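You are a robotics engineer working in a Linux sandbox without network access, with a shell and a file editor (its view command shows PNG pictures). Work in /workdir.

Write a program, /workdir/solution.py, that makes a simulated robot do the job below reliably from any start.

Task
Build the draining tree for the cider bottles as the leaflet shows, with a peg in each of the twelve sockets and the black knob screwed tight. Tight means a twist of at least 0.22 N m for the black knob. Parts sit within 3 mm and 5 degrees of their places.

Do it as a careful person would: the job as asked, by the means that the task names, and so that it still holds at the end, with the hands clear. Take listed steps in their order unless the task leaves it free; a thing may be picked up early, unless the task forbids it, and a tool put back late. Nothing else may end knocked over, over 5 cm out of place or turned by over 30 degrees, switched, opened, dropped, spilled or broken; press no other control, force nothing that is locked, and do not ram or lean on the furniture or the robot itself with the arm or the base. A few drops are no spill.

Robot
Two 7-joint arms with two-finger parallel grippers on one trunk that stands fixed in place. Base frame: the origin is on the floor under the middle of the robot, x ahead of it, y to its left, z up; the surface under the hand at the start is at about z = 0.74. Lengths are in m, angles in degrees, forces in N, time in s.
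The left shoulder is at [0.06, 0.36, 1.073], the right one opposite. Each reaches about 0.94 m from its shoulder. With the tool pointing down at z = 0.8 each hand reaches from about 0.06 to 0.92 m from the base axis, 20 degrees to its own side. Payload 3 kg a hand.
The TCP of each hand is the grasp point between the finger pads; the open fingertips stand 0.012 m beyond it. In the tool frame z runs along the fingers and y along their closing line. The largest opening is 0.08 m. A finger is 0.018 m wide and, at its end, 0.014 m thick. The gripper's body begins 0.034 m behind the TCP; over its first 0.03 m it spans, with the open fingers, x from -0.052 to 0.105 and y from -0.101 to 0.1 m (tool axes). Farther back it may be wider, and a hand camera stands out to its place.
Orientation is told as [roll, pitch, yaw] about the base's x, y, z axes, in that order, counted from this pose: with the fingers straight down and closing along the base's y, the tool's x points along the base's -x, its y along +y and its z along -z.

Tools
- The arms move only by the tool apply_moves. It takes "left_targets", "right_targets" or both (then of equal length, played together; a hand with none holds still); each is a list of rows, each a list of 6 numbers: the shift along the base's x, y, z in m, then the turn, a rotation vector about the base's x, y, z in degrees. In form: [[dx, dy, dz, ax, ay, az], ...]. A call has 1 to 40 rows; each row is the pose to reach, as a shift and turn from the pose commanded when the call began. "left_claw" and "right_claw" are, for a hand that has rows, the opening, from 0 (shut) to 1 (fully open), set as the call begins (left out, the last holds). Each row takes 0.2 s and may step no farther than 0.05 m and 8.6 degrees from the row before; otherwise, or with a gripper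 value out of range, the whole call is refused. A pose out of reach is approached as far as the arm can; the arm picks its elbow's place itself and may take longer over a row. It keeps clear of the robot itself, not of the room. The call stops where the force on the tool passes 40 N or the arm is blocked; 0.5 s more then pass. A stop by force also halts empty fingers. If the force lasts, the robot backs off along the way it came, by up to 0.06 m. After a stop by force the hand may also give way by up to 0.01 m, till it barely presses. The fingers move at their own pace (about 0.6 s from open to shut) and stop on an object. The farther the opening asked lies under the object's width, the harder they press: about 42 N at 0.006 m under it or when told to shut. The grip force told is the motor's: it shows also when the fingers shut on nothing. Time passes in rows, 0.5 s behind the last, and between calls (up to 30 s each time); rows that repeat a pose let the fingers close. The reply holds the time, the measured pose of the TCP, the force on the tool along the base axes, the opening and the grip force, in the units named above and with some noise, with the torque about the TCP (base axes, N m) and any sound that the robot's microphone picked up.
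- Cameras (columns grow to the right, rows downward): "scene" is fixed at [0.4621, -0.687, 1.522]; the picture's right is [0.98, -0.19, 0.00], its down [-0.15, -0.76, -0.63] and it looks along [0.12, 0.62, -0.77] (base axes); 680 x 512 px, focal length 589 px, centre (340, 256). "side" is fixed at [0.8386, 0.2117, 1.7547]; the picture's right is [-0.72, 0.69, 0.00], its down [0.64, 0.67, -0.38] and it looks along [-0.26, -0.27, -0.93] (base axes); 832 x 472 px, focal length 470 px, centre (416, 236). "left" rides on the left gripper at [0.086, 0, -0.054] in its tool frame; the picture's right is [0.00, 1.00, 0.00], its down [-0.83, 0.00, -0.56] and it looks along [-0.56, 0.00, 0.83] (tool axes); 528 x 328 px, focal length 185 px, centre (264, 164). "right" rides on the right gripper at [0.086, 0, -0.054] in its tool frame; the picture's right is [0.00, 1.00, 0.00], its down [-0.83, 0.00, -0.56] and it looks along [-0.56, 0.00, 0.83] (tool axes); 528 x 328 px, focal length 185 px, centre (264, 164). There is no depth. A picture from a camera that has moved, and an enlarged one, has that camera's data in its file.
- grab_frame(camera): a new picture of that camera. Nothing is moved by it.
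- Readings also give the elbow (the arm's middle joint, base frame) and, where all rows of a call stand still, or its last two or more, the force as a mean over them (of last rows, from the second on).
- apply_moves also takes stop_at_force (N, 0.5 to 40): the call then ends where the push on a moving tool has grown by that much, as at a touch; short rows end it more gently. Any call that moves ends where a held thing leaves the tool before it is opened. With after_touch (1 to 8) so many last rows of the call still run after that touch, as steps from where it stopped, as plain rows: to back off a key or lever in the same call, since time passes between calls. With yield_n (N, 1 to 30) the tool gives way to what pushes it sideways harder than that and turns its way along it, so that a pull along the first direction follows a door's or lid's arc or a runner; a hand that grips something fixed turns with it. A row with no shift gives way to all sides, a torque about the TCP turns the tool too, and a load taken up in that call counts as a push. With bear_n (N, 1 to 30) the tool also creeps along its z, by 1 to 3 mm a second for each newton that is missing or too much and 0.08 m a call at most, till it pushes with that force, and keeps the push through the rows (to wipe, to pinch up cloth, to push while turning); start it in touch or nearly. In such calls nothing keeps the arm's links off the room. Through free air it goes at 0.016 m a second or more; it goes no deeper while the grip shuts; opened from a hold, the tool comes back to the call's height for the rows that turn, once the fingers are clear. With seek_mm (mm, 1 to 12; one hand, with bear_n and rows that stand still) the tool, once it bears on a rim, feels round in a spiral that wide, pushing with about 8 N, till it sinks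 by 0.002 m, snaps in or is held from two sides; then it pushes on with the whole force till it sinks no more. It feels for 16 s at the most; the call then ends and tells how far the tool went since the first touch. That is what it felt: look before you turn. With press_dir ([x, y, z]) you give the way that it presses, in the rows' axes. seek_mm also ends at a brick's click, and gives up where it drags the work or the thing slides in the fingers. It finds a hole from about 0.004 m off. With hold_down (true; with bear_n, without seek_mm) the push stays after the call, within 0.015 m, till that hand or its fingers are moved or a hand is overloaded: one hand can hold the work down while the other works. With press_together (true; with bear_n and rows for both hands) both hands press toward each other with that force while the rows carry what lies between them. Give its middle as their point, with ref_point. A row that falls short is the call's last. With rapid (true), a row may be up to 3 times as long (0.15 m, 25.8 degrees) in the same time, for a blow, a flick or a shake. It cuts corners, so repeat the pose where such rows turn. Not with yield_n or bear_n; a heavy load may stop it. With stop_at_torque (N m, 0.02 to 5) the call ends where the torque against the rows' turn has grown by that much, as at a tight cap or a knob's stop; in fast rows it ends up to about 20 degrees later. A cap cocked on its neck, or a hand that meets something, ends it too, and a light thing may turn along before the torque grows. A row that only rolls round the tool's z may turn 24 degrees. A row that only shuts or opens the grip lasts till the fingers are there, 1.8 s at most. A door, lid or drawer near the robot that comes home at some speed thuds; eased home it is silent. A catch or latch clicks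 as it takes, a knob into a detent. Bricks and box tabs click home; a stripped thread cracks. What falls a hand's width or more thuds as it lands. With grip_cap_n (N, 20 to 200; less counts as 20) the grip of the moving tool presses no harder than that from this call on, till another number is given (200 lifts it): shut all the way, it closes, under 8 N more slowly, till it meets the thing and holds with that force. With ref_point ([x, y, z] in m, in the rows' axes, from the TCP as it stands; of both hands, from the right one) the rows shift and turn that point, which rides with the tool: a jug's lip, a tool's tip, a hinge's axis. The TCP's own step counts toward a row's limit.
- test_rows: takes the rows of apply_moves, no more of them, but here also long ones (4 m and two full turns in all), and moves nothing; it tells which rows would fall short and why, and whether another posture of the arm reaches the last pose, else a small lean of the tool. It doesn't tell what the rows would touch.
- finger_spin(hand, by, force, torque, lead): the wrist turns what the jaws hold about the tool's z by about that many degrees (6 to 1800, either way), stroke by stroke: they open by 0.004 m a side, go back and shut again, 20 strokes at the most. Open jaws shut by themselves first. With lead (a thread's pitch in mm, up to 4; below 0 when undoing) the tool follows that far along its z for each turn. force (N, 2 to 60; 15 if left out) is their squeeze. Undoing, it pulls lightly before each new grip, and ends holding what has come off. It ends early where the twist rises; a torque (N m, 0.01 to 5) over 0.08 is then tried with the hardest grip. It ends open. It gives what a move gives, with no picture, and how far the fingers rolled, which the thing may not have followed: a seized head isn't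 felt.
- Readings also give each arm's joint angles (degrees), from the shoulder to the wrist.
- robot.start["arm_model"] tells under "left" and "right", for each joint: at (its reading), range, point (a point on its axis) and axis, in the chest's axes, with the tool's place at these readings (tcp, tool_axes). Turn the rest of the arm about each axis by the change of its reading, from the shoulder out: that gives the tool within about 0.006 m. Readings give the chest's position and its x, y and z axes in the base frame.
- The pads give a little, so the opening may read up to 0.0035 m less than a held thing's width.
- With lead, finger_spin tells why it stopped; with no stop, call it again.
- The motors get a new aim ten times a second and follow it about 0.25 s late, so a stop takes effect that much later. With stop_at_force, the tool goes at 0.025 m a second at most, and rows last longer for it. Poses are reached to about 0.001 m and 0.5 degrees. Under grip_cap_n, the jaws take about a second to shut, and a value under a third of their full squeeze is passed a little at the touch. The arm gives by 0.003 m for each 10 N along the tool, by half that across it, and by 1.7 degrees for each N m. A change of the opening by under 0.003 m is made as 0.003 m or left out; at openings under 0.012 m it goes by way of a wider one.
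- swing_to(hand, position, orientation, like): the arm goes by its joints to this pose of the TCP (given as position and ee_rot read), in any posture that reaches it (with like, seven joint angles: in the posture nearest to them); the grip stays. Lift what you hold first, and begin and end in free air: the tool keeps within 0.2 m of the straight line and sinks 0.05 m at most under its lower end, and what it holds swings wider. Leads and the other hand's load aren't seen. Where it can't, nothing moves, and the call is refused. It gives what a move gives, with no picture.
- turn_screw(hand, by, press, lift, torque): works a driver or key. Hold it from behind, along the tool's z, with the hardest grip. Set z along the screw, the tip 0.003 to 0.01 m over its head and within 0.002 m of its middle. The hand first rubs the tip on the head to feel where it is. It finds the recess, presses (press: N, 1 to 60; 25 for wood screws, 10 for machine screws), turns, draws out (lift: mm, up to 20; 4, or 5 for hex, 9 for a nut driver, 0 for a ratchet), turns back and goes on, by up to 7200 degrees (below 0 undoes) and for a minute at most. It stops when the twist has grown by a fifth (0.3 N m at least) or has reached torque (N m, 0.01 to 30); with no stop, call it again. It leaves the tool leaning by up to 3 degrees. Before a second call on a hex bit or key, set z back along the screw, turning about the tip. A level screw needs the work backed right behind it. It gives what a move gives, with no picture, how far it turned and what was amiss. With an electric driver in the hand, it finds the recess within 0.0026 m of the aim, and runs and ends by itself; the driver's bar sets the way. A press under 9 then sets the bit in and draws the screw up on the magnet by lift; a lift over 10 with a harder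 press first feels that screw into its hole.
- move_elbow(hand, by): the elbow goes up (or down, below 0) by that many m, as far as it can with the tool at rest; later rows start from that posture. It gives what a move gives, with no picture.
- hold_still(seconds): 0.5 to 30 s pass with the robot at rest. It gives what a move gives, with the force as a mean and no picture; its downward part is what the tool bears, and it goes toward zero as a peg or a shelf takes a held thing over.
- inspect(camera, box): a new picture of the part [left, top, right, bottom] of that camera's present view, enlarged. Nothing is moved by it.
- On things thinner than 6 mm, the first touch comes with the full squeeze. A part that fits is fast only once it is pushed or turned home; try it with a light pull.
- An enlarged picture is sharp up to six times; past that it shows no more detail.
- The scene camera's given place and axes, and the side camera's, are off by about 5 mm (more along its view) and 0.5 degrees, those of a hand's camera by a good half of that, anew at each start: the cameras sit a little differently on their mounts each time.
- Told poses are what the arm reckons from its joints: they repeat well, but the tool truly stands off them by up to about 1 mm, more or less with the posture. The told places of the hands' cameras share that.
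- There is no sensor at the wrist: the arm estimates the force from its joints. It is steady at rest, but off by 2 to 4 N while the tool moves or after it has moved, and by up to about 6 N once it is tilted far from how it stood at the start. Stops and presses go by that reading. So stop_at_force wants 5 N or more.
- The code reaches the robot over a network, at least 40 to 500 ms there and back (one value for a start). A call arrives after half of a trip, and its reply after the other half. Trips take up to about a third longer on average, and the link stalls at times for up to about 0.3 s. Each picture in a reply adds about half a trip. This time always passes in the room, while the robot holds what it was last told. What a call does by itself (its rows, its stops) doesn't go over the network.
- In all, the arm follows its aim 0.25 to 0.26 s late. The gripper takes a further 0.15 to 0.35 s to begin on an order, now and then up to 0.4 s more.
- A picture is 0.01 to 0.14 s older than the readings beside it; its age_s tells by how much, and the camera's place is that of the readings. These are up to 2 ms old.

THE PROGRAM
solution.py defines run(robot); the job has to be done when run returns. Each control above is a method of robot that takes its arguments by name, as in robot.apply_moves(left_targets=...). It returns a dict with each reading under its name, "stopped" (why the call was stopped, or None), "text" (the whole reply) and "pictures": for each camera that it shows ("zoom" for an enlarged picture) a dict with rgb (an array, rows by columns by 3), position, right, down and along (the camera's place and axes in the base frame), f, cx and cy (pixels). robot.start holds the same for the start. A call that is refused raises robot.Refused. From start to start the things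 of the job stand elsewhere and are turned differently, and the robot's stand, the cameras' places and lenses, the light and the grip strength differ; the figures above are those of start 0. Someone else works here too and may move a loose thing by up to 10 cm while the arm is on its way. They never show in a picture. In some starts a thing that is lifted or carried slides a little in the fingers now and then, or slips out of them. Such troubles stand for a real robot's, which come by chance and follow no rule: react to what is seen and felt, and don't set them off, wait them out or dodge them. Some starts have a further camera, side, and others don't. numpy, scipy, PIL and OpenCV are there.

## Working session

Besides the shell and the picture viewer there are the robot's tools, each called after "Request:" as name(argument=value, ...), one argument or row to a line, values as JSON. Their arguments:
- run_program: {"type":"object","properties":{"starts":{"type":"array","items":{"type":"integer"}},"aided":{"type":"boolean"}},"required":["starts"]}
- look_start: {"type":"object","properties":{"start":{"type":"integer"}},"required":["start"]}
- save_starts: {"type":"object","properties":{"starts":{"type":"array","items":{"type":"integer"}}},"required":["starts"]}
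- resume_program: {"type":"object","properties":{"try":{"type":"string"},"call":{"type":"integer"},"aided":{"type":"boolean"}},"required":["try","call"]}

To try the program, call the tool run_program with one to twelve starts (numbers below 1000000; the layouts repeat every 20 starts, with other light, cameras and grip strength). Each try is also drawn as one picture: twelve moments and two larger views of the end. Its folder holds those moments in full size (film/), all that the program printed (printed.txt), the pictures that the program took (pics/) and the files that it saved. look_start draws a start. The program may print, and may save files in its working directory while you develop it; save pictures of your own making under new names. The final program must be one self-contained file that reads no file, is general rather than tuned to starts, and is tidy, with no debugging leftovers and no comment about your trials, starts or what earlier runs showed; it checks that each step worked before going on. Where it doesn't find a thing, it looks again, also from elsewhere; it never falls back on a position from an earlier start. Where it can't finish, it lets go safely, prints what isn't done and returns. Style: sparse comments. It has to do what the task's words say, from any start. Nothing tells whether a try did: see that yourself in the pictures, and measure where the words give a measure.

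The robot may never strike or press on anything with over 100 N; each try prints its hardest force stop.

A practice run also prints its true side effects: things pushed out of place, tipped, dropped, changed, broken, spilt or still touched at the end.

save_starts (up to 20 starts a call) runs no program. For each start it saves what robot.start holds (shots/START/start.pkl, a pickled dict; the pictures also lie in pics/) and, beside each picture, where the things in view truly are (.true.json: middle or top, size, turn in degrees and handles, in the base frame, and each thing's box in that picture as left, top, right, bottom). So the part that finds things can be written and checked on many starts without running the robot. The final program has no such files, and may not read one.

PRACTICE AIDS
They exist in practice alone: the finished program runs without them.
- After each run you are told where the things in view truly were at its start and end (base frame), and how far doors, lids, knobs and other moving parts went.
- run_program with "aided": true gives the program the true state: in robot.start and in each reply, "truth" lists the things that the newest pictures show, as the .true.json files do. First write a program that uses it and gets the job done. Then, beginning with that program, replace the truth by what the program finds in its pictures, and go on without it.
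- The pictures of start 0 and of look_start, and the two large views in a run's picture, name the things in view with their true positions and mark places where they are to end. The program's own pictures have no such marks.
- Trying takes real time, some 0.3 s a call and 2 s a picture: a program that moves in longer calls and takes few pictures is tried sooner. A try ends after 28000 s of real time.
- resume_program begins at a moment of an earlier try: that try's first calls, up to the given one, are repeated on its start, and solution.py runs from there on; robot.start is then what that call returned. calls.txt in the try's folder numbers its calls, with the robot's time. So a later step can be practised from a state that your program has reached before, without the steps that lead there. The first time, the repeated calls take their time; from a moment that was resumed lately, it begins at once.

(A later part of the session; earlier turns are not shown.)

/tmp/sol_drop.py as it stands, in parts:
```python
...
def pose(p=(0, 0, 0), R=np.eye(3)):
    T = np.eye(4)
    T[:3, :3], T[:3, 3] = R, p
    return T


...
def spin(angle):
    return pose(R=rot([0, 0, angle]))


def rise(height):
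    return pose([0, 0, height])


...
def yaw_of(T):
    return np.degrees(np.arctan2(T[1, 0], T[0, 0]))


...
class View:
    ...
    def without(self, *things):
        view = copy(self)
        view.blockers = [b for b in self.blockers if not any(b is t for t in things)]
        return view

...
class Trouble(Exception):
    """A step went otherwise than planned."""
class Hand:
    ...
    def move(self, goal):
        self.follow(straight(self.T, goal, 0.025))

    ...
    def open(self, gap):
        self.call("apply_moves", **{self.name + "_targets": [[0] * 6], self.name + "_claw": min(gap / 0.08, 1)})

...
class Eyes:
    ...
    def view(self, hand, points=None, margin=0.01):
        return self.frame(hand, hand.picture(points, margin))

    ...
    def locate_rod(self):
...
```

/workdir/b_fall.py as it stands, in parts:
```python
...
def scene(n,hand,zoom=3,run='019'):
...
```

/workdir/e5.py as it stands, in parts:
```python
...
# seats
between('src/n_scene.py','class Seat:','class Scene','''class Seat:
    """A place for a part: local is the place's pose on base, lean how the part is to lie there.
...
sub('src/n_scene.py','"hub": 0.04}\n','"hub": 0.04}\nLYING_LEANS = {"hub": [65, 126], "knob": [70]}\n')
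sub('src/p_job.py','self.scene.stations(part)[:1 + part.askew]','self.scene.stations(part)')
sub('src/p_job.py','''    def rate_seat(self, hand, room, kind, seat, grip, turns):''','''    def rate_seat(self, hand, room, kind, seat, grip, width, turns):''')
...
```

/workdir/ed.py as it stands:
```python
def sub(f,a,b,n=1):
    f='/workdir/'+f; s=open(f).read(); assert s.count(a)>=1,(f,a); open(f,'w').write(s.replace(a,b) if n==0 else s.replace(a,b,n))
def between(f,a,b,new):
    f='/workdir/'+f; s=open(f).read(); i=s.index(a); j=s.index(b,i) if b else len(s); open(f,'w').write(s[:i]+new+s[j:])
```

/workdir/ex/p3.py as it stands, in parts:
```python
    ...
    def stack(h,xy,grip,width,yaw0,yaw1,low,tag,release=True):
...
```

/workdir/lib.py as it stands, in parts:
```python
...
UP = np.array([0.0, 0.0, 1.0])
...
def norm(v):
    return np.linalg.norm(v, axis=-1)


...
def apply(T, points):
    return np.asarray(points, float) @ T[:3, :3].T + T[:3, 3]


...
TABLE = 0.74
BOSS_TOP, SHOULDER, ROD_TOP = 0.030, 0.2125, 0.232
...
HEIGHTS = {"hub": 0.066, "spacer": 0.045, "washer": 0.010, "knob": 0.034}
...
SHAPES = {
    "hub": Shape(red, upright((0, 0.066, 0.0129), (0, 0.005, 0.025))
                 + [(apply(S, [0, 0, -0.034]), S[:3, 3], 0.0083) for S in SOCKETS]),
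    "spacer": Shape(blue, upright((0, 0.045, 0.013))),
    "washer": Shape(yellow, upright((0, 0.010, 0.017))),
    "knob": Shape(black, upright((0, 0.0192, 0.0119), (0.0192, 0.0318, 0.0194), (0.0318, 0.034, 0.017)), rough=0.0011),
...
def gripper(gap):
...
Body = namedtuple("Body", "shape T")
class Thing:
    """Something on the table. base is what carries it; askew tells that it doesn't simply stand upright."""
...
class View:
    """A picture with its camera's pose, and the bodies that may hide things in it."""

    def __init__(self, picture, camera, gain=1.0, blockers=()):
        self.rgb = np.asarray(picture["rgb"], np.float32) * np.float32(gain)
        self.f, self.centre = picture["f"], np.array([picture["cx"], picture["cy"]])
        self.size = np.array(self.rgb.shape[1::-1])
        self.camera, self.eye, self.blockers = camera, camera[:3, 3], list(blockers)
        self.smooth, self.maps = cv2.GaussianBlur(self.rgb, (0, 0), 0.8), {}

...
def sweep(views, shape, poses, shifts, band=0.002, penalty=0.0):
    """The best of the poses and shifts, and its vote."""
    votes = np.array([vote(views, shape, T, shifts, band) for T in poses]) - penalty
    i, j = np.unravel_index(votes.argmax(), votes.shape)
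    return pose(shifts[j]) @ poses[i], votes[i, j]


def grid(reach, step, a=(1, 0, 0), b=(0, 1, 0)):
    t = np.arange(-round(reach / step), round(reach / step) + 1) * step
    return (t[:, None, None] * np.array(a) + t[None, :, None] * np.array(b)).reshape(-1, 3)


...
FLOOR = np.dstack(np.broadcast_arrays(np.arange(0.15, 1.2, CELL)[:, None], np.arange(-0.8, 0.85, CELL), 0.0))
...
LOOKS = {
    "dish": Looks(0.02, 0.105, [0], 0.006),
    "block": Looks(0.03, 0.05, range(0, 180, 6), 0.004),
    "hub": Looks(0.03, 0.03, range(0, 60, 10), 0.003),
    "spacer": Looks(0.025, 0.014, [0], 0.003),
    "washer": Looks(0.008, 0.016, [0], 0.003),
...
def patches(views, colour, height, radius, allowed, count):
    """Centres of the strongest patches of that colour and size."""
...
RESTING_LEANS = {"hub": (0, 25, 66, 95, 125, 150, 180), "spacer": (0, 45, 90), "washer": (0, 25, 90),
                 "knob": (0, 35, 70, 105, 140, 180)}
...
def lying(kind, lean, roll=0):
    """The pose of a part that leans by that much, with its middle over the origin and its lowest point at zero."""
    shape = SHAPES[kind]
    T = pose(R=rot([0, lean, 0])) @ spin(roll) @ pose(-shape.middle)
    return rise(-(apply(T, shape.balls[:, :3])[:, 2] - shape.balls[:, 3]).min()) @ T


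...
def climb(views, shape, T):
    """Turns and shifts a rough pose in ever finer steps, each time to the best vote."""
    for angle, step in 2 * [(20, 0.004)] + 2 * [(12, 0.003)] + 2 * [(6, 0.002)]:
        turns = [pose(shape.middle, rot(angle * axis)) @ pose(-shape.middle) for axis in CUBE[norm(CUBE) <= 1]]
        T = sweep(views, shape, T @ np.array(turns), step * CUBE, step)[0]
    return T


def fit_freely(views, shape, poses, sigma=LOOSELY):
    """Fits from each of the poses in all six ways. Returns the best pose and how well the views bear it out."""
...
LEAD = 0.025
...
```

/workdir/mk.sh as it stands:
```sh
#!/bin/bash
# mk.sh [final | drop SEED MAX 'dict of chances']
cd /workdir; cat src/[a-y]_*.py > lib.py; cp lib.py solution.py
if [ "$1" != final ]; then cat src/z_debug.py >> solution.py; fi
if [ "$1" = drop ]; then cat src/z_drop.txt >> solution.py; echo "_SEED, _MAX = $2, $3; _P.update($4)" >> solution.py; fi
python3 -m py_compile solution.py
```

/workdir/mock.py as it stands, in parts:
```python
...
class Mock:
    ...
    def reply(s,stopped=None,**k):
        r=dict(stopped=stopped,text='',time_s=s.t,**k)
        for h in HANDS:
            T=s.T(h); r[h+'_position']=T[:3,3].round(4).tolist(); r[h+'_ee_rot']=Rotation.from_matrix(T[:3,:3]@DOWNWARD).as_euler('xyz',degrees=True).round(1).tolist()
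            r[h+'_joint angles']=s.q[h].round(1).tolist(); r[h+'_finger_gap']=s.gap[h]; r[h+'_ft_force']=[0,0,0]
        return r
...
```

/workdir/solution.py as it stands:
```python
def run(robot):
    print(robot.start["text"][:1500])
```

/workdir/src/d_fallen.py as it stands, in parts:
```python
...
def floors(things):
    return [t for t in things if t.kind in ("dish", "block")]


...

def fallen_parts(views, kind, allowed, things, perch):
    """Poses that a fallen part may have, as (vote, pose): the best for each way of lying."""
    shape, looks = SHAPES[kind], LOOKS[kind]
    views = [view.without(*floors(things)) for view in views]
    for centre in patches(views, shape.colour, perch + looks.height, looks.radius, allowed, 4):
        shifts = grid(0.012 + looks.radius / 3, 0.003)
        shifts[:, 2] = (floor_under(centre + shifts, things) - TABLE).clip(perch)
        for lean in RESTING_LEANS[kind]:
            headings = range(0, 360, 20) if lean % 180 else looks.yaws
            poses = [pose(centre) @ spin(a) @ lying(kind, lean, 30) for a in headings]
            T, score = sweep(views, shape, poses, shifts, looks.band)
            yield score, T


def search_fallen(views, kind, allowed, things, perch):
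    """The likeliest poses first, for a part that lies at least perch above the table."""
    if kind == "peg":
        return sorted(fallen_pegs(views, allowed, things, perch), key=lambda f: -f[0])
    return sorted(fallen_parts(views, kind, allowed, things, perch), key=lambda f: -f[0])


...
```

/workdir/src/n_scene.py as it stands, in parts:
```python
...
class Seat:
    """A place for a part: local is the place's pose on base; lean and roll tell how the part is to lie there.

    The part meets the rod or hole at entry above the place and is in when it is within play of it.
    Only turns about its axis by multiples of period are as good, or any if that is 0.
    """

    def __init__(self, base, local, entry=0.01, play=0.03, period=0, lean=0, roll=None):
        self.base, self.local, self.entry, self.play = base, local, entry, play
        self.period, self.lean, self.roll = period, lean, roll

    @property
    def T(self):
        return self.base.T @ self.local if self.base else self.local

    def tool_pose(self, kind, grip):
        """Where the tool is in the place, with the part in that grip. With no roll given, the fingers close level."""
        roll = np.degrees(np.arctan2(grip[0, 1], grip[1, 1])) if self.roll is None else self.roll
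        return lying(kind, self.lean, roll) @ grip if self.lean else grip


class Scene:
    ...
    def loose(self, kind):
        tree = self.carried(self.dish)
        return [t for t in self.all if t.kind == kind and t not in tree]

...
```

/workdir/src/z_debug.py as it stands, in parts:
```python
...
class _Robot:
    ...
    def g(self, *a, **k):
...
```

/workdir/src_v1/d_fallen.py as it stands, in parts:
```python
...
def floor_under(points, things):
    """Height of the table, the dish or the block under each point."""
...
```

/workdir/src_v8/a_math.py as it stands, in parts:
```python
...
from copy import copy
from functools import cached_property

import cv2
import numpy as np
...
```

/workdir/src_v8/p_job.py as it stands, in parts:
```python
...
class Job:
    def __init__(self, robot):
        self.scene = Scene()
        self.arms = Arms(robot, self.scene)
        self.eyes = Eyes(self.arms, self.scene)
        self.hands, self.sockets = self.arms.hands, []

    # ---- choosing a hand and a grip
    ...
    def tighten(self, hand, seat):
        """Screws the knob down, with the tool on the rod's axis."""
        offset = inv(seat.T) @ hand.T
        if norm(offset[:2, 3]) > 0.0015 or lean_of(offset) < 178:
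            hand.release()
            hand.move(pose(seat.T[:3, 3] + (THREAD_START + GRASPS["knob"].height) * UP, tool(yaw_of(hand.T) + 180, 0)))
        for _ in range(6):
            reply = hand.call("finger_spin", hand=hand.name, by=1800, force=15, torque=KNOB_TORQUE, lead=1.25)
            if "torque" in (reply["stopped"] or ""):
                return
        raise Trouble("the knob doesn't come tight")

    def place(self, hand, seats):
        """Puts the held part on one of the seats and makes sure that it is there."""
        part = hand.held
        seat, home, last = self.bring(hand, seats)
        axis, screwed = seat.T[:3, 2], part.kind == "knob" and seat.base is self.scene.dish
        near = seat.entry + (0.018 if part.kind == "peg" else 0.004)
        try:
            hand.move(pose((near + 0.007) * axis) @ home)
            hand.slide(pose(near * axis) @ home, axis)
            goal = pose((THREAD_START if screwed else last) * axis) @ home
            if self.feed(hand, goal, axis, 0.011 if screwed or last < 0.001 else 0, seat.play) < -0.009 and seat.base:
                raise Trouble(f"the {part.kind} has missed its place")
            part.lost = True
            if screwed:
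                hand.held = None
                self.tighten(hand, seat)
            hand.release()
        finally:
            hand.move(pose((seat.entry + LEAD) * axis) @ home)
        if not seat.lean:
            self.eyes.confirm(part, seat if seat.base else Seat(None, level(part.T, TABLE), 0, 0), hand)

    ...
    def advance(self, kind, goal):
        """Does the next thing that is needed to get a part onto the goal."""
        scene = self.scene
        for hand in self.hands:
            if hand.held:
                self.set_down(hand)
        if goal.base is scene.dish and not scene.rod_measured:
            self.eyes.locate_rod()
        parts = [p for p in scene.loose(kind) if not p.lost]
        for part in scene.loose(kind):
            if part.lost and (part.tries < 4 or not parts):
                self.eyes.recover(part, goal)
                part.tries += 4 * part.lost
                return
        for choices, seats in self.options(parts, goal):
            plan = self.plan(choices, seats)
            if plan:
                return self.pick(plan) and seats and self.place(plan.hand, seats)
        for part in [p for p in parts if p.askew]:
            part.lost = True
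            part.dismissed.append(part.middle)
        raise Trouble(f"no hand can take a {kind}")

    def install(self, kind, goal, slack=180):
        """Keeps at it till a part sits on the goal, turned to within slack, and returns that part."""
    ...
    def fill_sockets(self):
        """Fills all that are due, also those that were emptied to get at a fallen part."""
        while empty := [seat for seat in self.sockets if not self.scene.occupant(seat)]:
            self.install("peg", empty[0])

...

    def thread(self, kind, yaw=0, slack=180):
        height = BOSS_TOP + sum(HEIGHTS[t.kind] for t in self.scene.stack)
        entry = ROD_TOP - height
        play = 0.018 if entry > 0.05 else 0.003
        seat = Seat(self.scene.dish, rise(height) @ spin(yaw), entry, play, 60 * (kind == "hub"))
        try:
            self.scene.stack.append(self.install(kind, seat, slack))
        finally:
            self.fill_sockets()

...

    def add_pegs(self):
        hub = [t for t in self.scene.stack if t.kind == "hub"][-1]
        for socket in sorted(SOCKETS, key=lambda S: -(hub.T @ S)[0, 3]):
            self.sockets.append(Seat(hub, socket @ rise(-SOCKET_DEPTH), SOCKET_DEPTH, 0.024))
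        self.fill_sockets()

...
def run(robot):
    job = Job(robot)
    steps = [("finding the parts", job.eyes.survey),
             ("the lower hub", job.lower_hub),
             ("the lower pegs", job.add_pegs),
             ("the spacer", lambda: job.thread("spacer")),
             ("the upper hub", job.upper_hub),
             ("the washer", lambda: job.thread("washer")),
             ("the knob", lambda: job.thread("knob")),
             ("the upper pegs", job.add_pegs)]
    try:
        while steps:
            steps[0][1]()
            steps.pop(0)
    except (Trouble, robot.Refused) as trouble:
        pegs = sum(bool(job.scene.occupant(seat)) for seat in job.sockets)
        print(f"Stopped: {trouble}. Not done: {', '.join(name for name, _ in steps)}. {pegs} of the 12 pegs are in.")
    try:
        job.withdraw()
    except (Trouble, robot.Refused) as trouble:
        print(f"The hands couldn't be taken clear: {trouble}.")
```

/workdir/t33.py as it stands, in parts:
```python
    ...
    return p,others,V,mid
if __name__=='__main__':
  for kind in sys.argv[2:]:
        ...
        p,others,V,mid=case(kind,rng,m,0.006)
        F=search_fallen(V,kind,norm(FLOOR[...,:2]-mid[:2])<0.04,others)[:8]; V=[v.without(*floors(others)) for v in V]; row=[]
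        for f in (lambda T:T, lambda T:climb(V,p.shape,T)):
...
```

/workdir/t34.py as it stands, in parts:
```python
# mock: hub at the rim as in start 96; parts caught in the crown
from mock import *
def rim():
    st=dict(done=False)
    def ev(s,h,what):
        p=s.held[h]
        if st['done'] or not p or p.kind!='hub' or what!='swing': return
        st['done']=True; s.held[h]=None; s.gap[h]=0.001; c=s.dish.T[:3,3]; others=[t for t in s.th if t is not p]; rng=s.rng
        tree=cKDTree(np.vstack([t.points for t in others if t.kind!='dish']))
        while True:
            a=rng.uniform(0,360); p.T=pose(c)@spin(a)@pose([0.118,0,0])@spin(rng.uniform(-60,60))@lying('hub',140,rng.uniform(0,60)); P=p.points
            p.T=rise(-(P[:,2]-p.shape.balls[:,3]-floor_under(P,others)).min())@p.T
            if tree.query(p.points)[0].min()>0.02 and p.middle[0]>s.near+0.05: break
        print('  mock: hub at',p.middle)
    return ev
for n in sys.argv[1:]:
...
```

```bash
cd /workdir && python3 - <<'EOF'
from ed import *
f='src/p_job.py'
sub(f,'''            hand.move(pose((seat.entry + LEAD) * axis) @ home)
''','''            hand.move(pose(home[:3, 3] + (seat.entry + LEAD) * axis, hand.T[:3, :3]))
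''')
sub(f,'''        if goal.base is scene.dish and not scene.rod_measured:
            self.eyes.locate_rod()
        parts = [p for p in scene.loose(kind) if not p.lost]
''','''        parts = [p for p in scene.loose(kind) if not p.lost]
        maybe_covered = kind == "knob" and not parts
        if goal.base is scene.dish and not (scene.rod_measured or maybe_covered):
            self.eyes.locate_rod()
''')
sub(f,'''        self.hands, self.sockets = self.arms.hands, []
''','''        self.hands, self.sockets, self.tight = self.arms.hands, [], False
''')
sub(f,'''            if "torque" in (reply["stopped"] or ""):
                return
''','''            self.tight = "torque" in (reply["stopped"] or "")
            if self.tight:
                return
''')
between(f,'    def thread(','    def add_pegs(','''    def thread(self, kind, yaw=0, slack=180, guide=None):
        height = BOSS_TOP + sum(HEIGHTS[t.kind] for t in self.scene.stack)
        entry = ROD_TOP - height
        play = 0.018 if entry > 0.05 else 0.003
        seat = Seat(self.scene.dish, rise(height) @ spin(yaw), entry, play, 60 * (kind == "hub"), guide=guide)
        try:
            self.scene.stack.append(self.install(kind, seat, slack))
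        finally:
            self.fill_sockets()

    def lower_hub(self):
        """No socket is to point straight away from the robot, where the arms reach least."""
        self.thread("hub", 30 - yaw_of(self.scene.dish.T), 12)

    def upper_hub(self):
        """Its sockets go between those of the lower hub."""
        self.thread("hub", 30, 3, self.scene.stack[0])

    def knob(self):
        self.thread("knob")
        if not self.tight:
            raise Trouble("the knob is on the rod, but hasn't come tight")

''')
sub(f,'''("the knob", lambda: job.thread("knob")),''','''("the knob", job.knob),''')
f='src/n_scene.py'
sub(f,'''    Only turns about its axis by multiples of period are as good, or any if that is 0.
''','''    Only turns about its axis by multiples of period are as good, or any if that is 0.
    With a guide, the place turns on the base as that thing does.
''')
sub(f,'''lean=0, roll=None):
        self.base, self.local, self.entry, self.play = base, local, entry, play
        self.period, self.lean, self.roll = period, lean, roll
''','''lean=0, roll=None, guide=None):
        self.base, self.local, self.entry, self.play = base, local, entry, play
        self.period, self.lean, self.roll, self.guide = period, lean, roll, guide
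''')
sub(f,'''        return self.base.T @ self.local if self.base else self.local
''','''        turn = yaw_of(inv(self.base.T) @ self.guide.T) if self.guide else 0
        return self.base.T @ self.local @ spin(turn) if self.base else self.local
''')
EOF
./mk.sh; awk 'length>120' src/[a-y]_*.py
python3 - <<'EOF'
import glob,re
for f in sorted(glob.glob('/workdir/runs/0*/log.txt')):
    L=open(f).read().split('\n'); g=None; drop=False
    for i,l in enumerate(L):
        m=re.match(r'\[(\d+)\|(\d+)\]',l)
        if not m: continue
        if 'grip gap' in l: g=(int(m[1]),int(m[2])); drop=False
        if 'DROP' in l: drop=True
        if 'slipped out' in l and not drop and g: print(f.split('/')[3],int(m[1])-g[0],'s',int(m[2])-g[1],'calls',l[:70])
EOF
```

```text
020_start43 5 s 3 calls [53|37] bring: TROUBLE the hub has slipped out of the fingers
025_start9 4 s 2 calls [348|234] pick: TROUBLE the washer has slipped out of the fingers
026_start53 3 s 2 calls [252|174] pick: TROUBLE the spacer has slipped out of the fingers
027_start16 5 s 2 calls [529|306] pick: TROUBLE the knob has slipped out of the fingers
030_start57 4 s 2 calls [60|36] pick: TROUBLE the hub has slipped out of the fingers
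030_start59 5 s 2 calls [376|226] pick: TROUBLE the spacer has slipped out of the fingers
030_start62 9 s 4 calls [135|82] bring: TROUBLE the peg has slipped out of the fingers
036_start15 4 s 2 calls [108|71] pick: TROUBLE the hub has slipped out of the fingers
036_start6 4 s 2 calls [314|198] pick: TROUBLE the washer has slipped out of the fingers
037_start83 7 s 3 calls [384|197] bring: TROUBLE the washer has slipped out of the fingers
039_start11 8 s 2 calls [392|230] pick: TROUBLE the spacer has slipped out of the fingers
039_start2 4 s 2 calls [327|190] pick: TROUBLE the hub has slipped out of the fingers
039_start9 3 s 2 calls [271|171] pick: TROUBLE the spacer has slipped out of the fingers
```

```bash
cd /workdir && sed -i 's/maybe_covered/lost_knob_may_hide_rod/g' src/p_job.py && ./mk.sh && awk 'length>120' src/[a-y]_*.py; awk -F'[|\\]]' '$2>=203 && $2<=490' runs/039_start7/log.txt | grep "perch 0.07\|examine" | cut -c1-170 | head -70
```

```text
[417|227]   search hub 1 perch 0.07 cpu 4.5 0.55[504 -35 838]L125 0.52[504 -35 846]L95 0.51[507 -35 844]L66 0.50[498 -25 844]L66
[455|243]   search hub 2 perch 0.07 cpu 9.0 0.49[490 -31 838]L125 0.48[478 -31 844]L66 0.48[494 -34 844]L66 0.46[494 -40 848]L25
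[455|243]   fit#66 examine hub share 0.43 d[-8.9 29.2 41.4] r[103.4 -41.   51.2] at[466.1 -15.2 851.9] L114 truth[ 6.5 -3.3 -3.7] dyaw 26.2
[506|260]   fit#70 examine hub share 0.43 d[ 18.4 -29.5  29.2] r[-117.1  -94.    12.6] at[536.3 -38.8 770.6] L2 truth[-0.7 -1.3  0.6] dyaw 0.0
[535|268]   search hub 1 perch 0.07 cpu 3.2 0.57[484 -29 844]L66 0.52[502 -35 838]L125 0.52[490 -29 848]L25 0.51[511 -35 841]L0
[549|274]   search hub 2 perch 0.07 cpu 6.3 0.50[487 -29 838]L125 0.49[493 -27 838]L125 0.46[493 -27 838]L125 0.46[487 -29 844]L66
[549|274]   fit#72 examine hub share 0.40 d[ 4.3  4.8 16.5] r[ 21.7 -18.    1.1] at[471.5 -28.  846.7] L116 truth[15.4 -6.8 -8. ] dyaw -29.0
[591|287]   fit#76 examine hub share 0.34 d[ 11.1 -34.7   7.1] r[-85.6  90.9 110.2] at[534.9 -34.2 761.4] L27 truth[  9.1  -6.9 -12.1] dyaw -14.7
[624|294]   search hub 1 perch 0.07 cpu 5.2 0.65[511 -26 843]L150 0.57[499 -30 838]L125 0.57[541 -26 844]L66 0.57[508 -32 838]L125
[641|300]   search hub 2 perch 0.07 cpu 9.2 0.49[497 -29 838]L125 0.48[509 -21 838]L125 0.47[512 -15 848]L25 0.46[490 -21 838]L125
[641|300]   fit#78 examine hub share 0.38 d[-17.2 -17.1  14.6] r[-44.1  31.9 -19.8] at[503.3 -54.3 854.1] L122 truth[10.6 -0.3 -3.2] dyaw -5.7
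[666|308]   search hub 1 perch 0.07 cpu 3.3 0.52[487 -31 846]L95 0.47[487 -28 838]L125 0.47[511 -31 848]L25 0.46[508 -43 841]L0
[706|320]   fit#86 examine hub share 0.42 d[12.7  9.5 46.6] r[  55.1 -131.    -8.2] at[544.3 -42.1 767.8] L25 truth[-0.6  6.6 -5.3] dyaw 2.2
[738|328]   fit#87 examine hub share 0.38 d[  4.7 -21.2  23.4] r[-97.9 -81.4  25.6] at[538.  -38.2 771.7] L2 truth[0.8 0.2 1.7] dyaw 0.6
[738|328]   search hub 1 perch 0.07 cpu 6.1 0.60[486 -33 838]L125 0.57[486 -30 846]L95 0.50[501 -33 843]L150 0.49[486 -30 844]L66
[810|357]   search hub 1 perch 0.07 cpu 6.0 0.53[501 -30 844]L66 0.52[487 -23 844]L66 0.52[525 -21 848]L25 0.51[501 -27 841]L0
[848|372]   fit#94 examine hub share 0.33 d[-23.7  39.9  44.5] r[ 73.2  93.3 -22.8] at[528.8 -32.1 815.7] L139
[880|385]   fit#95 examine hub share 0.35 d[-23.5 -34.5   4.7] r[-76.8  17.   69.1] at[515.6 -24.1 791.6] L38
[880|385]   search hub 1 perch 0.07 cpu 4.5 0.55[497 -31 843]L150 0.54[509 -37 838]L125 0.53[509 -28 844]L66 0.52[539 -25 844]L66
[947|407]   fit#100 examine hub share 0.48 d[-32.9  29.2   7.3] r[ -2.   53.9 -10.3] at[556.5 -32.9 831.2] L140
[947|407]   search hub 1 perch 0.07 cpu 5.8 0.57[523 -59 848]L25 0.54[517 -47 838]L125 0.53[506 -30 844]L66 0.52[512 -39 848]L25
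[975|412]   search hub 2 perch 0.07 cpu 7.3 0.45[491 -24 838]L125 0.44[509 -57 844]L66 0.44[491 -27 841]L0 0.44[497 -27 848]L25
[975|412]   fit#102 examine hub share 0.34 d[ 29.9 -12.   40. ] r[-74.2 -69.8  36.8] at[484.3 -12.4 808.2] L27 truth[ 7.   2.9 -3.3] dyaw -18.0
[1037|430]   search hub 1 perch 0.07 cpu 4.9 0.58[490 -31 848]L25 0.56[510 -10 848]L25 0.52[519 -25 841]L0 0.50[489 -37 844]L66
[1075|446]   fit#109 examine hub share 0.32 d[-11.2  -9.9  40.7] r[52.3 95.   2. ] at[445.1  15.9 807.8] L133
[1090|450]   fit#110 examine hub share 0.43 d[12.7  4.4 57.4] r[135.3 -43.  -42.1] at[506.2   9.9 757.2] L37
[1090|450]   search hub 1 perch 0.07 cpu 3.4 0.54[508 -39 841]L0 0.53[514 -36 844]L66 0.53[508 -39 841]L180 0.52[505 -41 846]L95
[1115|456]   search hub 2 perch 0.07 cpu 9.4 0.48[502 -30 844]L66 0.48[517 -37 846]L95 0.48[514 -34 838]L125 0.47[508 -28 848]L25
[1115|456]   fit#112 examine hub share 0.36 d[  9.7 -29.   24.3] r[-66.6   4.6  55.8] at[520.2 -39.  819.9] L30
[1164|475]   fit#116 examine hub share 0.45 d[-13.7  13.2 -14.8] r[-12.6  -1.7  -0.1] at[516.  -44.2 833.3] L141
[1186|483]   search hub 1 perch 0.07 cpu 3.5 0.66[490 -28 844]L66 0.53[490 -28 838]L125 0.50[493 -34 843]L150 0.49[505 -28 841]L0
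[1200|489]   search hub 2 perch 0.07 cpu 7.2 0.49[485 -25 846]L95 0.48[485 -28 838]L125 0.46[485 -34 844]L66 0.46[505 -30 838]L125
[1200|489]   fit#118 examine hub share 0.87 d[18.7 -2.5 -0.4] r[ -3.4 -18.1  22.2] at[515.3 -43.7 831.8] L79 truth[ 0.   0.2 -0. ] dyaw -0.4
```

```bash
cd /workdir && grep -h "examine hub" runs/039_start14/log.txt runs/039_start2/log.txt | cut -c1-150; cat > t35.py <<'EOF'
import sys,time,pickle
from lib import *
import lib
np.set_printoptions(precision=1,suppress=True,linewidth=200)
def load(run,n):
    V,name,T0,_,_,_,M,share,who=pickle.load(open(f'runs/{run}/fit{n:03d}.pkl','rb')); views=[]
    for v in V:
        v['rgb']=cv2.imdecode(v['rgb'],1); B=[Thing(k,T) if isinstance(k,str) else Body(gripper(k),T) for k,T in v['blockers']]
        views.append(View(v,v['camera'],1.0,B))
    return views,M@T0[0]
S=SHAPES['hub']
CASES=[('039_start7',n,118) for n in (66,72,78,102,112,116,118)]
import re
for run in ('039_start14','039_start2'):
    L=[(int(m[1]),float(m[2]),float(m[3])) for m in re.finditer(r'fit#(\d+) examine hub share ([\d.]+).* at\[ *[\d.]+ +[-\d.]+ +([\d.]+)',open(f'runs/{run}/log.txt').read())]
    CASES+=[(run,n,n) for n,s,z in L if s>0.55 and z>820]
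def cands(views,allowed,perch,rolls,lifts):
    looks=LOOKS['hub']; out=[]
    for centre in patches(views,S.colour,perch+looks.height,looks.radius,allowed,4):
        shifts=np.vstack([grid(0.012+looks.radius/3,0.003 if len(lifts)==1 else 0.0045)+(perch+l)*UP for l in lifts])
        for lean in RESTING_LEANS['hub']:
            for roll in rolls if lean%180 else [0]:
                T,s=sweep(views,S,[pose(centre)@spin(a)@lying('hub',lean,roll) for a in (range(0,360,20) if lean%180 else looks.yaws)],shifts,looks.band); out.append((s,T))
    return sorted(out,key=lambda f:-f[0])
if __name__=='__main__':
  for rolls,lifts in eval(sys.argv[1]):
    for run,n,k in CASES:
        V,_=load(run,n); Tt=load(run,k)[1]; mid=apply(Tt,S.middle); t=time.process_time()
        F=cands(V,norm(FLOOR[...,:2]-mid[:2]-0.008)<0.04,0.068,rolls,lifts)[:12]; t1=time.process_time()-t
        R=[fit_freely(V,S,[climb(V,S,T)]) for _,T in F]
        print(rolls,lifts,run,n,f'true share {fit_freely(V,S,[Tt])[1]:.2f}',' '.join(f"{s:.2f}"+'*'*bool(T[:3,2]@Tt[:3,2]>0.99 and norm(apply(T,S.middle)-mid)<0.003) for T,s in R),f'{t1:.0f}s {time.process_time()-t:.0f}s',flush=True)
EOF
export OMP_NUM_THREADS=1 OPENBLAS_NUM_THREADS=1; (timeout 570 python3 t35.py "[((30,0),(0,)),((30,),(-0.01,0,0.01))]" > /tmp/a.txt & timeout 570 python3 t35.py "[((30,0),(-0.01,0,0.01))]" > /tmp/b.txt; wait); cat /tmp/a.txt /tmp/b.txt
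```

```text
[335|207]   fit#65 examine hub share 0.37 d[-40.9  17.6  43.4] r[-120.8   57.   -59. ] at[609.4 164.9 829.2] L126
[356|211]   fit#66 examine hub share 0.36 d[-36.9  -5.9  43.5] r[-112.6   62.2 -102.1] at[593.1 120.5 788.1] L107
[372|216]   fit#67 examine hub share 0.49 d[-0.5  1.5  4.3] r[-2.2  6.1  1. ] at[566.5 165.8 752.1] L6
[393|222]   fit#69 examine hub share 0.92 d[  5.8 -15.9  22.9] r[ -9.2 -30.8 -16. ] at[598.5 172.2 845.2] L118 truth[-0.1 -0.3 -0.3] dyaw 0.9
[350|206]   fit#63 examine hub share 0.92 d[2.  0.3 1. ] r[ 0.2 -0.5  1.8] at[882.6 215.2 741. ] L1 truth[ 0.4 -1.   1. ] dyaw -0.2
[421|240]   fit#71 examine hub share 0.33 d[-28.   32.9  17.4] r[35.  31.8 -9.3] at[727.7  -6.1 815. ] L110
[443|246]   fit#72 examine hub share 0.35 d[-42.1  11.6  19. ] r[-134.9   69.7  -82.6] at[748.  -28.9 829.4] L141
[469|252]   fit#74 examine hub share 0.82 d[ 1.9  6.7 11.1] r[ 9.8 -2.3  8.8] at[726.3   5.1 852.3] L128 truth[ 0.4 -0.4  1. ] dyaw -0.0
[546|284]   fit#80 examine hub share 0.87 d[-2.9 -3.7  0.1] r[-6.1  4.2  3.6] at[497.8 261.9 763.6] L67 truth[ 0.4 -0.2  0.7] dyaw 0.8
(30, 0) (0,) 039_start7 66 true share 0.80 0.44 0.40 0.38 0.32 0.36 0.33 0.34 0.42 0.35 0.80 0.28 0.34 21s 40s
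(30, 0) (0,) 039_start7 72 true share 0.80 0.38 0.24 0.32 0.35 0.32 0.82 0.28 0.33 0.28 0.33 0.30 0.33 15s 27s
(30, 0) (0,) 039_start7 78 true share 0.89 0.31 0.29 0.32 0.33 0.33 0.32 0.26 0.34 0.89 0.36 0.26 0.89 19s 31s
(30, 0) (0,) 039_start7 102 true share 0.39 0.29 0.27 0.32 0.33 0.30 0.33 0.33 0.31 0.34 0.29 0.34 0.29 18s 30s
(30, 0) (0,) 039_start7 112 true share 0.90 0.35 0.28 0.32 0.29 0.35 0.32 0.37 0.32 0.27 0.35 0.26 0.31 18s 29s
(30, 0) (0,) 039_start7 116 true share 0.79 0.44 0.34 0.33 0.42 0.39 0.31 0.32 0.42 0.37 0.80* 0.29 0.38 14s 24s
(30, 0) (0,) 039_start7 118 true share 0.86 0.46 0.86* 0.34 0.44 0.34 0.35 0.33 0.31 0.35 0.43 0.31 0.31 13s 26s
(30, 0) (0,) 039_start14 69 true share 0.90 0.31 0.42 0.89* 0.90* 0.90* 0.88* 0.27 0.89* 0.26 0.32 0.32 0.32 13s 27s
(30, 0) (0,) 039_start2 74 true share 0.81 0.80* 0.30 0.81* 0.37 0.81* 0.81* 0.28 0.24 0.34 0.83* 0.84* 0.34 17s 29s
(30,) (-0.01, 0, 0.01) 039_start7 66 true share 0.80 0.33 0.40 0.30 0.39 0.33 0.33 0.34 0.32 0.34 0.36 0.29 0.30 9s 20s
(30,) (-0.01, 0, 0.01) 039_start7 72 true share 0.80 0.28 0.28 0.27 0.29 0.30 0.30 0.35 0.34 0.29 0.32 0.82 0.31 8s 20s
(30,) (-0.01, 0, 0.01) 039_start7 78 true share 0.89 0.31 0.89 0.33 0.38 0.89 0.89 0.31 0.36 0.30 0.27 0.36 0.36 11s 22s
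(30,) (-0.01, 0, 0.01) 039_start7 102 true share 0.39 0.83 0.28 0.35 0.30 0.32 0.81 0.32 0.29 0.30 0.27 0.28 0.34 12s 24s
(30,) (-0.01, 0, 0.01) 039_start7 112 true share 0.90 0.37 0.36 0.33 0.31 0.37 0.31 0.32 0.33 0.29 0.37 0.27 0.32 11s 24s
(30,) (-0.01, 0, 0.01) 039_start7 116 true share 0.79 0.33 0.29 0.34 0.34 0.30 0.32 0.38 0.33 0.39 0.30 0.36 0.41 10s 24s
(30,) (-0.01, 0, 0.01) 039_start7 118 true share 0.86 0.36 0.32 0.86* 0.40 0.47 0.30 0.34 0.29 0.36 0.32 0.39 0.35 10s 23s
(30,) (-0.01, 0, 0.01) 039_start14 69 true share 0.90 0.88* 0.33 0.69* 0.29 0.28 0.31 0.27 0.89* 0.31 0.29 0.37 0.36 9s 22s
(30,) (-0.01, 0, 0.01) 039_start2 74 true share 0.81 0.81* 0.85* 0.33 0.81* 0.34 0.33 0.24 0.45 0.22 0.84* 0.27 0.80* 11s 24s
(30, 0) (-0.01, 0, 0.01) 039_start7 66 true share 0.80 0.80 0.81 0.81 0.42 0.43 0.43 0.43 0.33 0.44 0.40 0.30 0.81 30s 49s
(30, 0) (-0.01, 0, 0.01) 039_start7 72 true share 0.80 0.82 0.82 0.82 0.34 0.28 0.30 0.28 0.27 0.32 0.29 0.30 0.31 17s 28s
(30, 0) (-0.01, 0, 0.01) 039_start7 78 true share 0.89 0.89 0.37 0.31 0.40 0.31 0.89 0.33 0.38 0.32 0.89 0.89 0.31 23s 35s
(30, 0) (-0.01, 0, 0.01) 039_start7 102 true share 0.39 0.61 0.65 0.83 0.28 0.35 0.29 0.30 0.30 0.33 0.32 0.61 0.81 23s 35s
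(30, 0) (-0.01, 0, 0.01) 039_start7 112 true share 0.90 0.37 0.37 0.36 0.37 0.33 0.31 0.37 0.30 0.31 0.32 0.27 0.30 21s 32s
(30, 0) (-0.01, 0, 0.01) 039_start7 116 true share 0.79 0.39 0.46 0.33 0.29 0.29 0.34 0.34 0.80* 0.30 0.38 0.80* 0.80* 16s 27s
(30, 0) (-0.01, 0, 0.01) 039_start7 118 true share 0.86 0.86* 0.38 0.32 0.86* 0.36 0.32 0.86* 0.40 0.47 0.30 0.34 0.29 18s 29s
(30, 0) (-0.01, 0, 0.01) 039_start14 69 true share 0.90 0.88* 0.88* 0.90* 0.33 0.69* 0.29 0.28 0.31 0.90* 0.28 0.27 0.89* 16s 26s
(30, 0) (-0.01, 0, 0.01) 039_start2 74 true share 0.81 0.81* 0.85* 0.33 0.81* 0.34 0.33 0.27 0.36 0.34 0.24 0.25 0.45 23s 36s
```

```bash
cd /workdir && python3 - <<'EOF'
from ed import *
f='src/d_fallen.py'
between(f,'def fallen_parts(','def search_fallen(','''def fallen_parts(views, kind, allowed, things, perch):
    """Poses that a fallen part may have, as (vote, pose): the best for each way of lying."""
    shape, looks = SHAPES[kind], LOOKS[kind]
    views = [view.without(*floors(things)) for view in views]
    heights = (0, 0.01, -0.01) if len(views) > 1 else (0,)
    rolls = (30, 0) if len(views) > 1 and kind == "hub" else (30,)
    for centre in patches(views, shape.colour, perch + looks.height, looks.radius, allowed, 4):
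        shifts = grid(0.012 + looks.radius / 3, 0.0015 + looks.radius / 10)
        shifts[:, 2] = (floor_under(centre + shifts, things) - TABLE).clip(perch)
        shifts = np.vstack([shifts + height * UP for height in heights])
        for lean, roll in product(RESTING_LEANS[kind], rolls):
            headings = range(0, 360, 20) if lean % 180 else looks.yaws
            poses = [pose(centre) @ spin(a) @ lying(kind, lean, roll) for a in headings]
            T, score = sweep(views, shape, poses, shifts, looks.band)
            yield score, T


''')
sub('src/a_math.py','from functools import cached_property\n','from functools import cached_property\nfrom itertools import product\n')
EOF
./mk.sh; sed -i 's/,others)\[:8\]/,others,0)[:8]/' t33.py; export OMP_NUM_THREADS=1 OPENBLAS_NUM_THREADS=1; (timeout 1500 python3 t33.py 24 hub > /tmp/a.txt 2>&1 & timeout 1500 python3 t33.py 30 knob spacer washer > /tmp/b.txt 2>&1; wait); cat /tmp/a.txt /tmp/b.txt
```

```text
Still running in the background as job /tmp/bash_jobs.1000/ae72310ffc00 (pid 13989).
```

```bash
cd /workdir && cat /tmp/a.txt /tmp/b.txt; cp -r src src_v9; ./mk.sh; export OMP_NUM_THREADS=1 OPENBLAS_NUM_THREADS=1; (timeout 550 python3 mock.py 0 > /tmp/m0.txt 2>&1 & timeout 550 python3 t34.py 1 > /tmp/m1.txt 2>&1; wait); tail -n 8 /tmp/m0.txt /tmp/m1.txt
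```

```text
hub old ok/wrong 17 0 new 23 0 of 24 leans failing [31.1]
knob old ok/wrong 24 4 new 29 0 of 30 leans failing [31.1]
spacer old ok/wrong 21 4 new 29 0 of 30 leans failing [31.1]
washer old ok/wrong 9 11 new 29 0 of 30 leans failing [31.1]
==> /tmp/m0.txt <==
0  hub spacer hub washer knob pegs [6, 6] stagger 0.1 t=570 [570|338] real 113 cpu 109

==> /tmp/m1.txt <==
[31|37] bring: TROUBLE the hub has slipped out of the fingers
  mock: hub at [ 0.6 -0.   0.8]
the hub has slipped out of the fingers; trying again
1 _rim hub spacer hub washer knob pegs [6, 6] stagger 0.0 t=613 [613|378] real 153 cpu 150
[54|60] recover hub found L140 at[562.3 -49.3 781.5] cpu 48.5
[54|60] plan ASKEW hub to dish right cost 9.14 tilt 105 lean 36 h 32 w 52 at[544.5 -37.6 806.8] q[  17.   51.    5.   70.   15.   
```

```bash
cd /workdir && python3 - <<'EOF'
from ed import *
sub('src/z_drop.txt',"pose([0.04 * np.cos(a), 0.04 * np.sin(a), 0])","pose(_AT['rng'].uniform(*_RAD) * np.array([np.cos(a), np.sin(a), 0]))")
open('/workdir/src/z_drop.txt','a').write("_RAD = (0.04, 0.04)\n")
EOF
./mk.sh drop 11 0 '{}' && echo "_OVER = [('hub',0),('hub',0),('hub',1),('knob',0),('washer',0),('spacer',0)]; _RAD = (0.08, 0.125)" >> solution.py; tail -4 solution.py; python3 -m py_compile solution.py
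```

```text
_OVER = [('', 0)]
_RAD = (0.04, 0.04)
_SEED, _MAX = 11, 0; _P.update({})
_OVER = [('hub',0),('hub',0),('hub',1),('knob',0),('washer',0),('spacer',0)]; _RAD = (0.08, 0.125)
```

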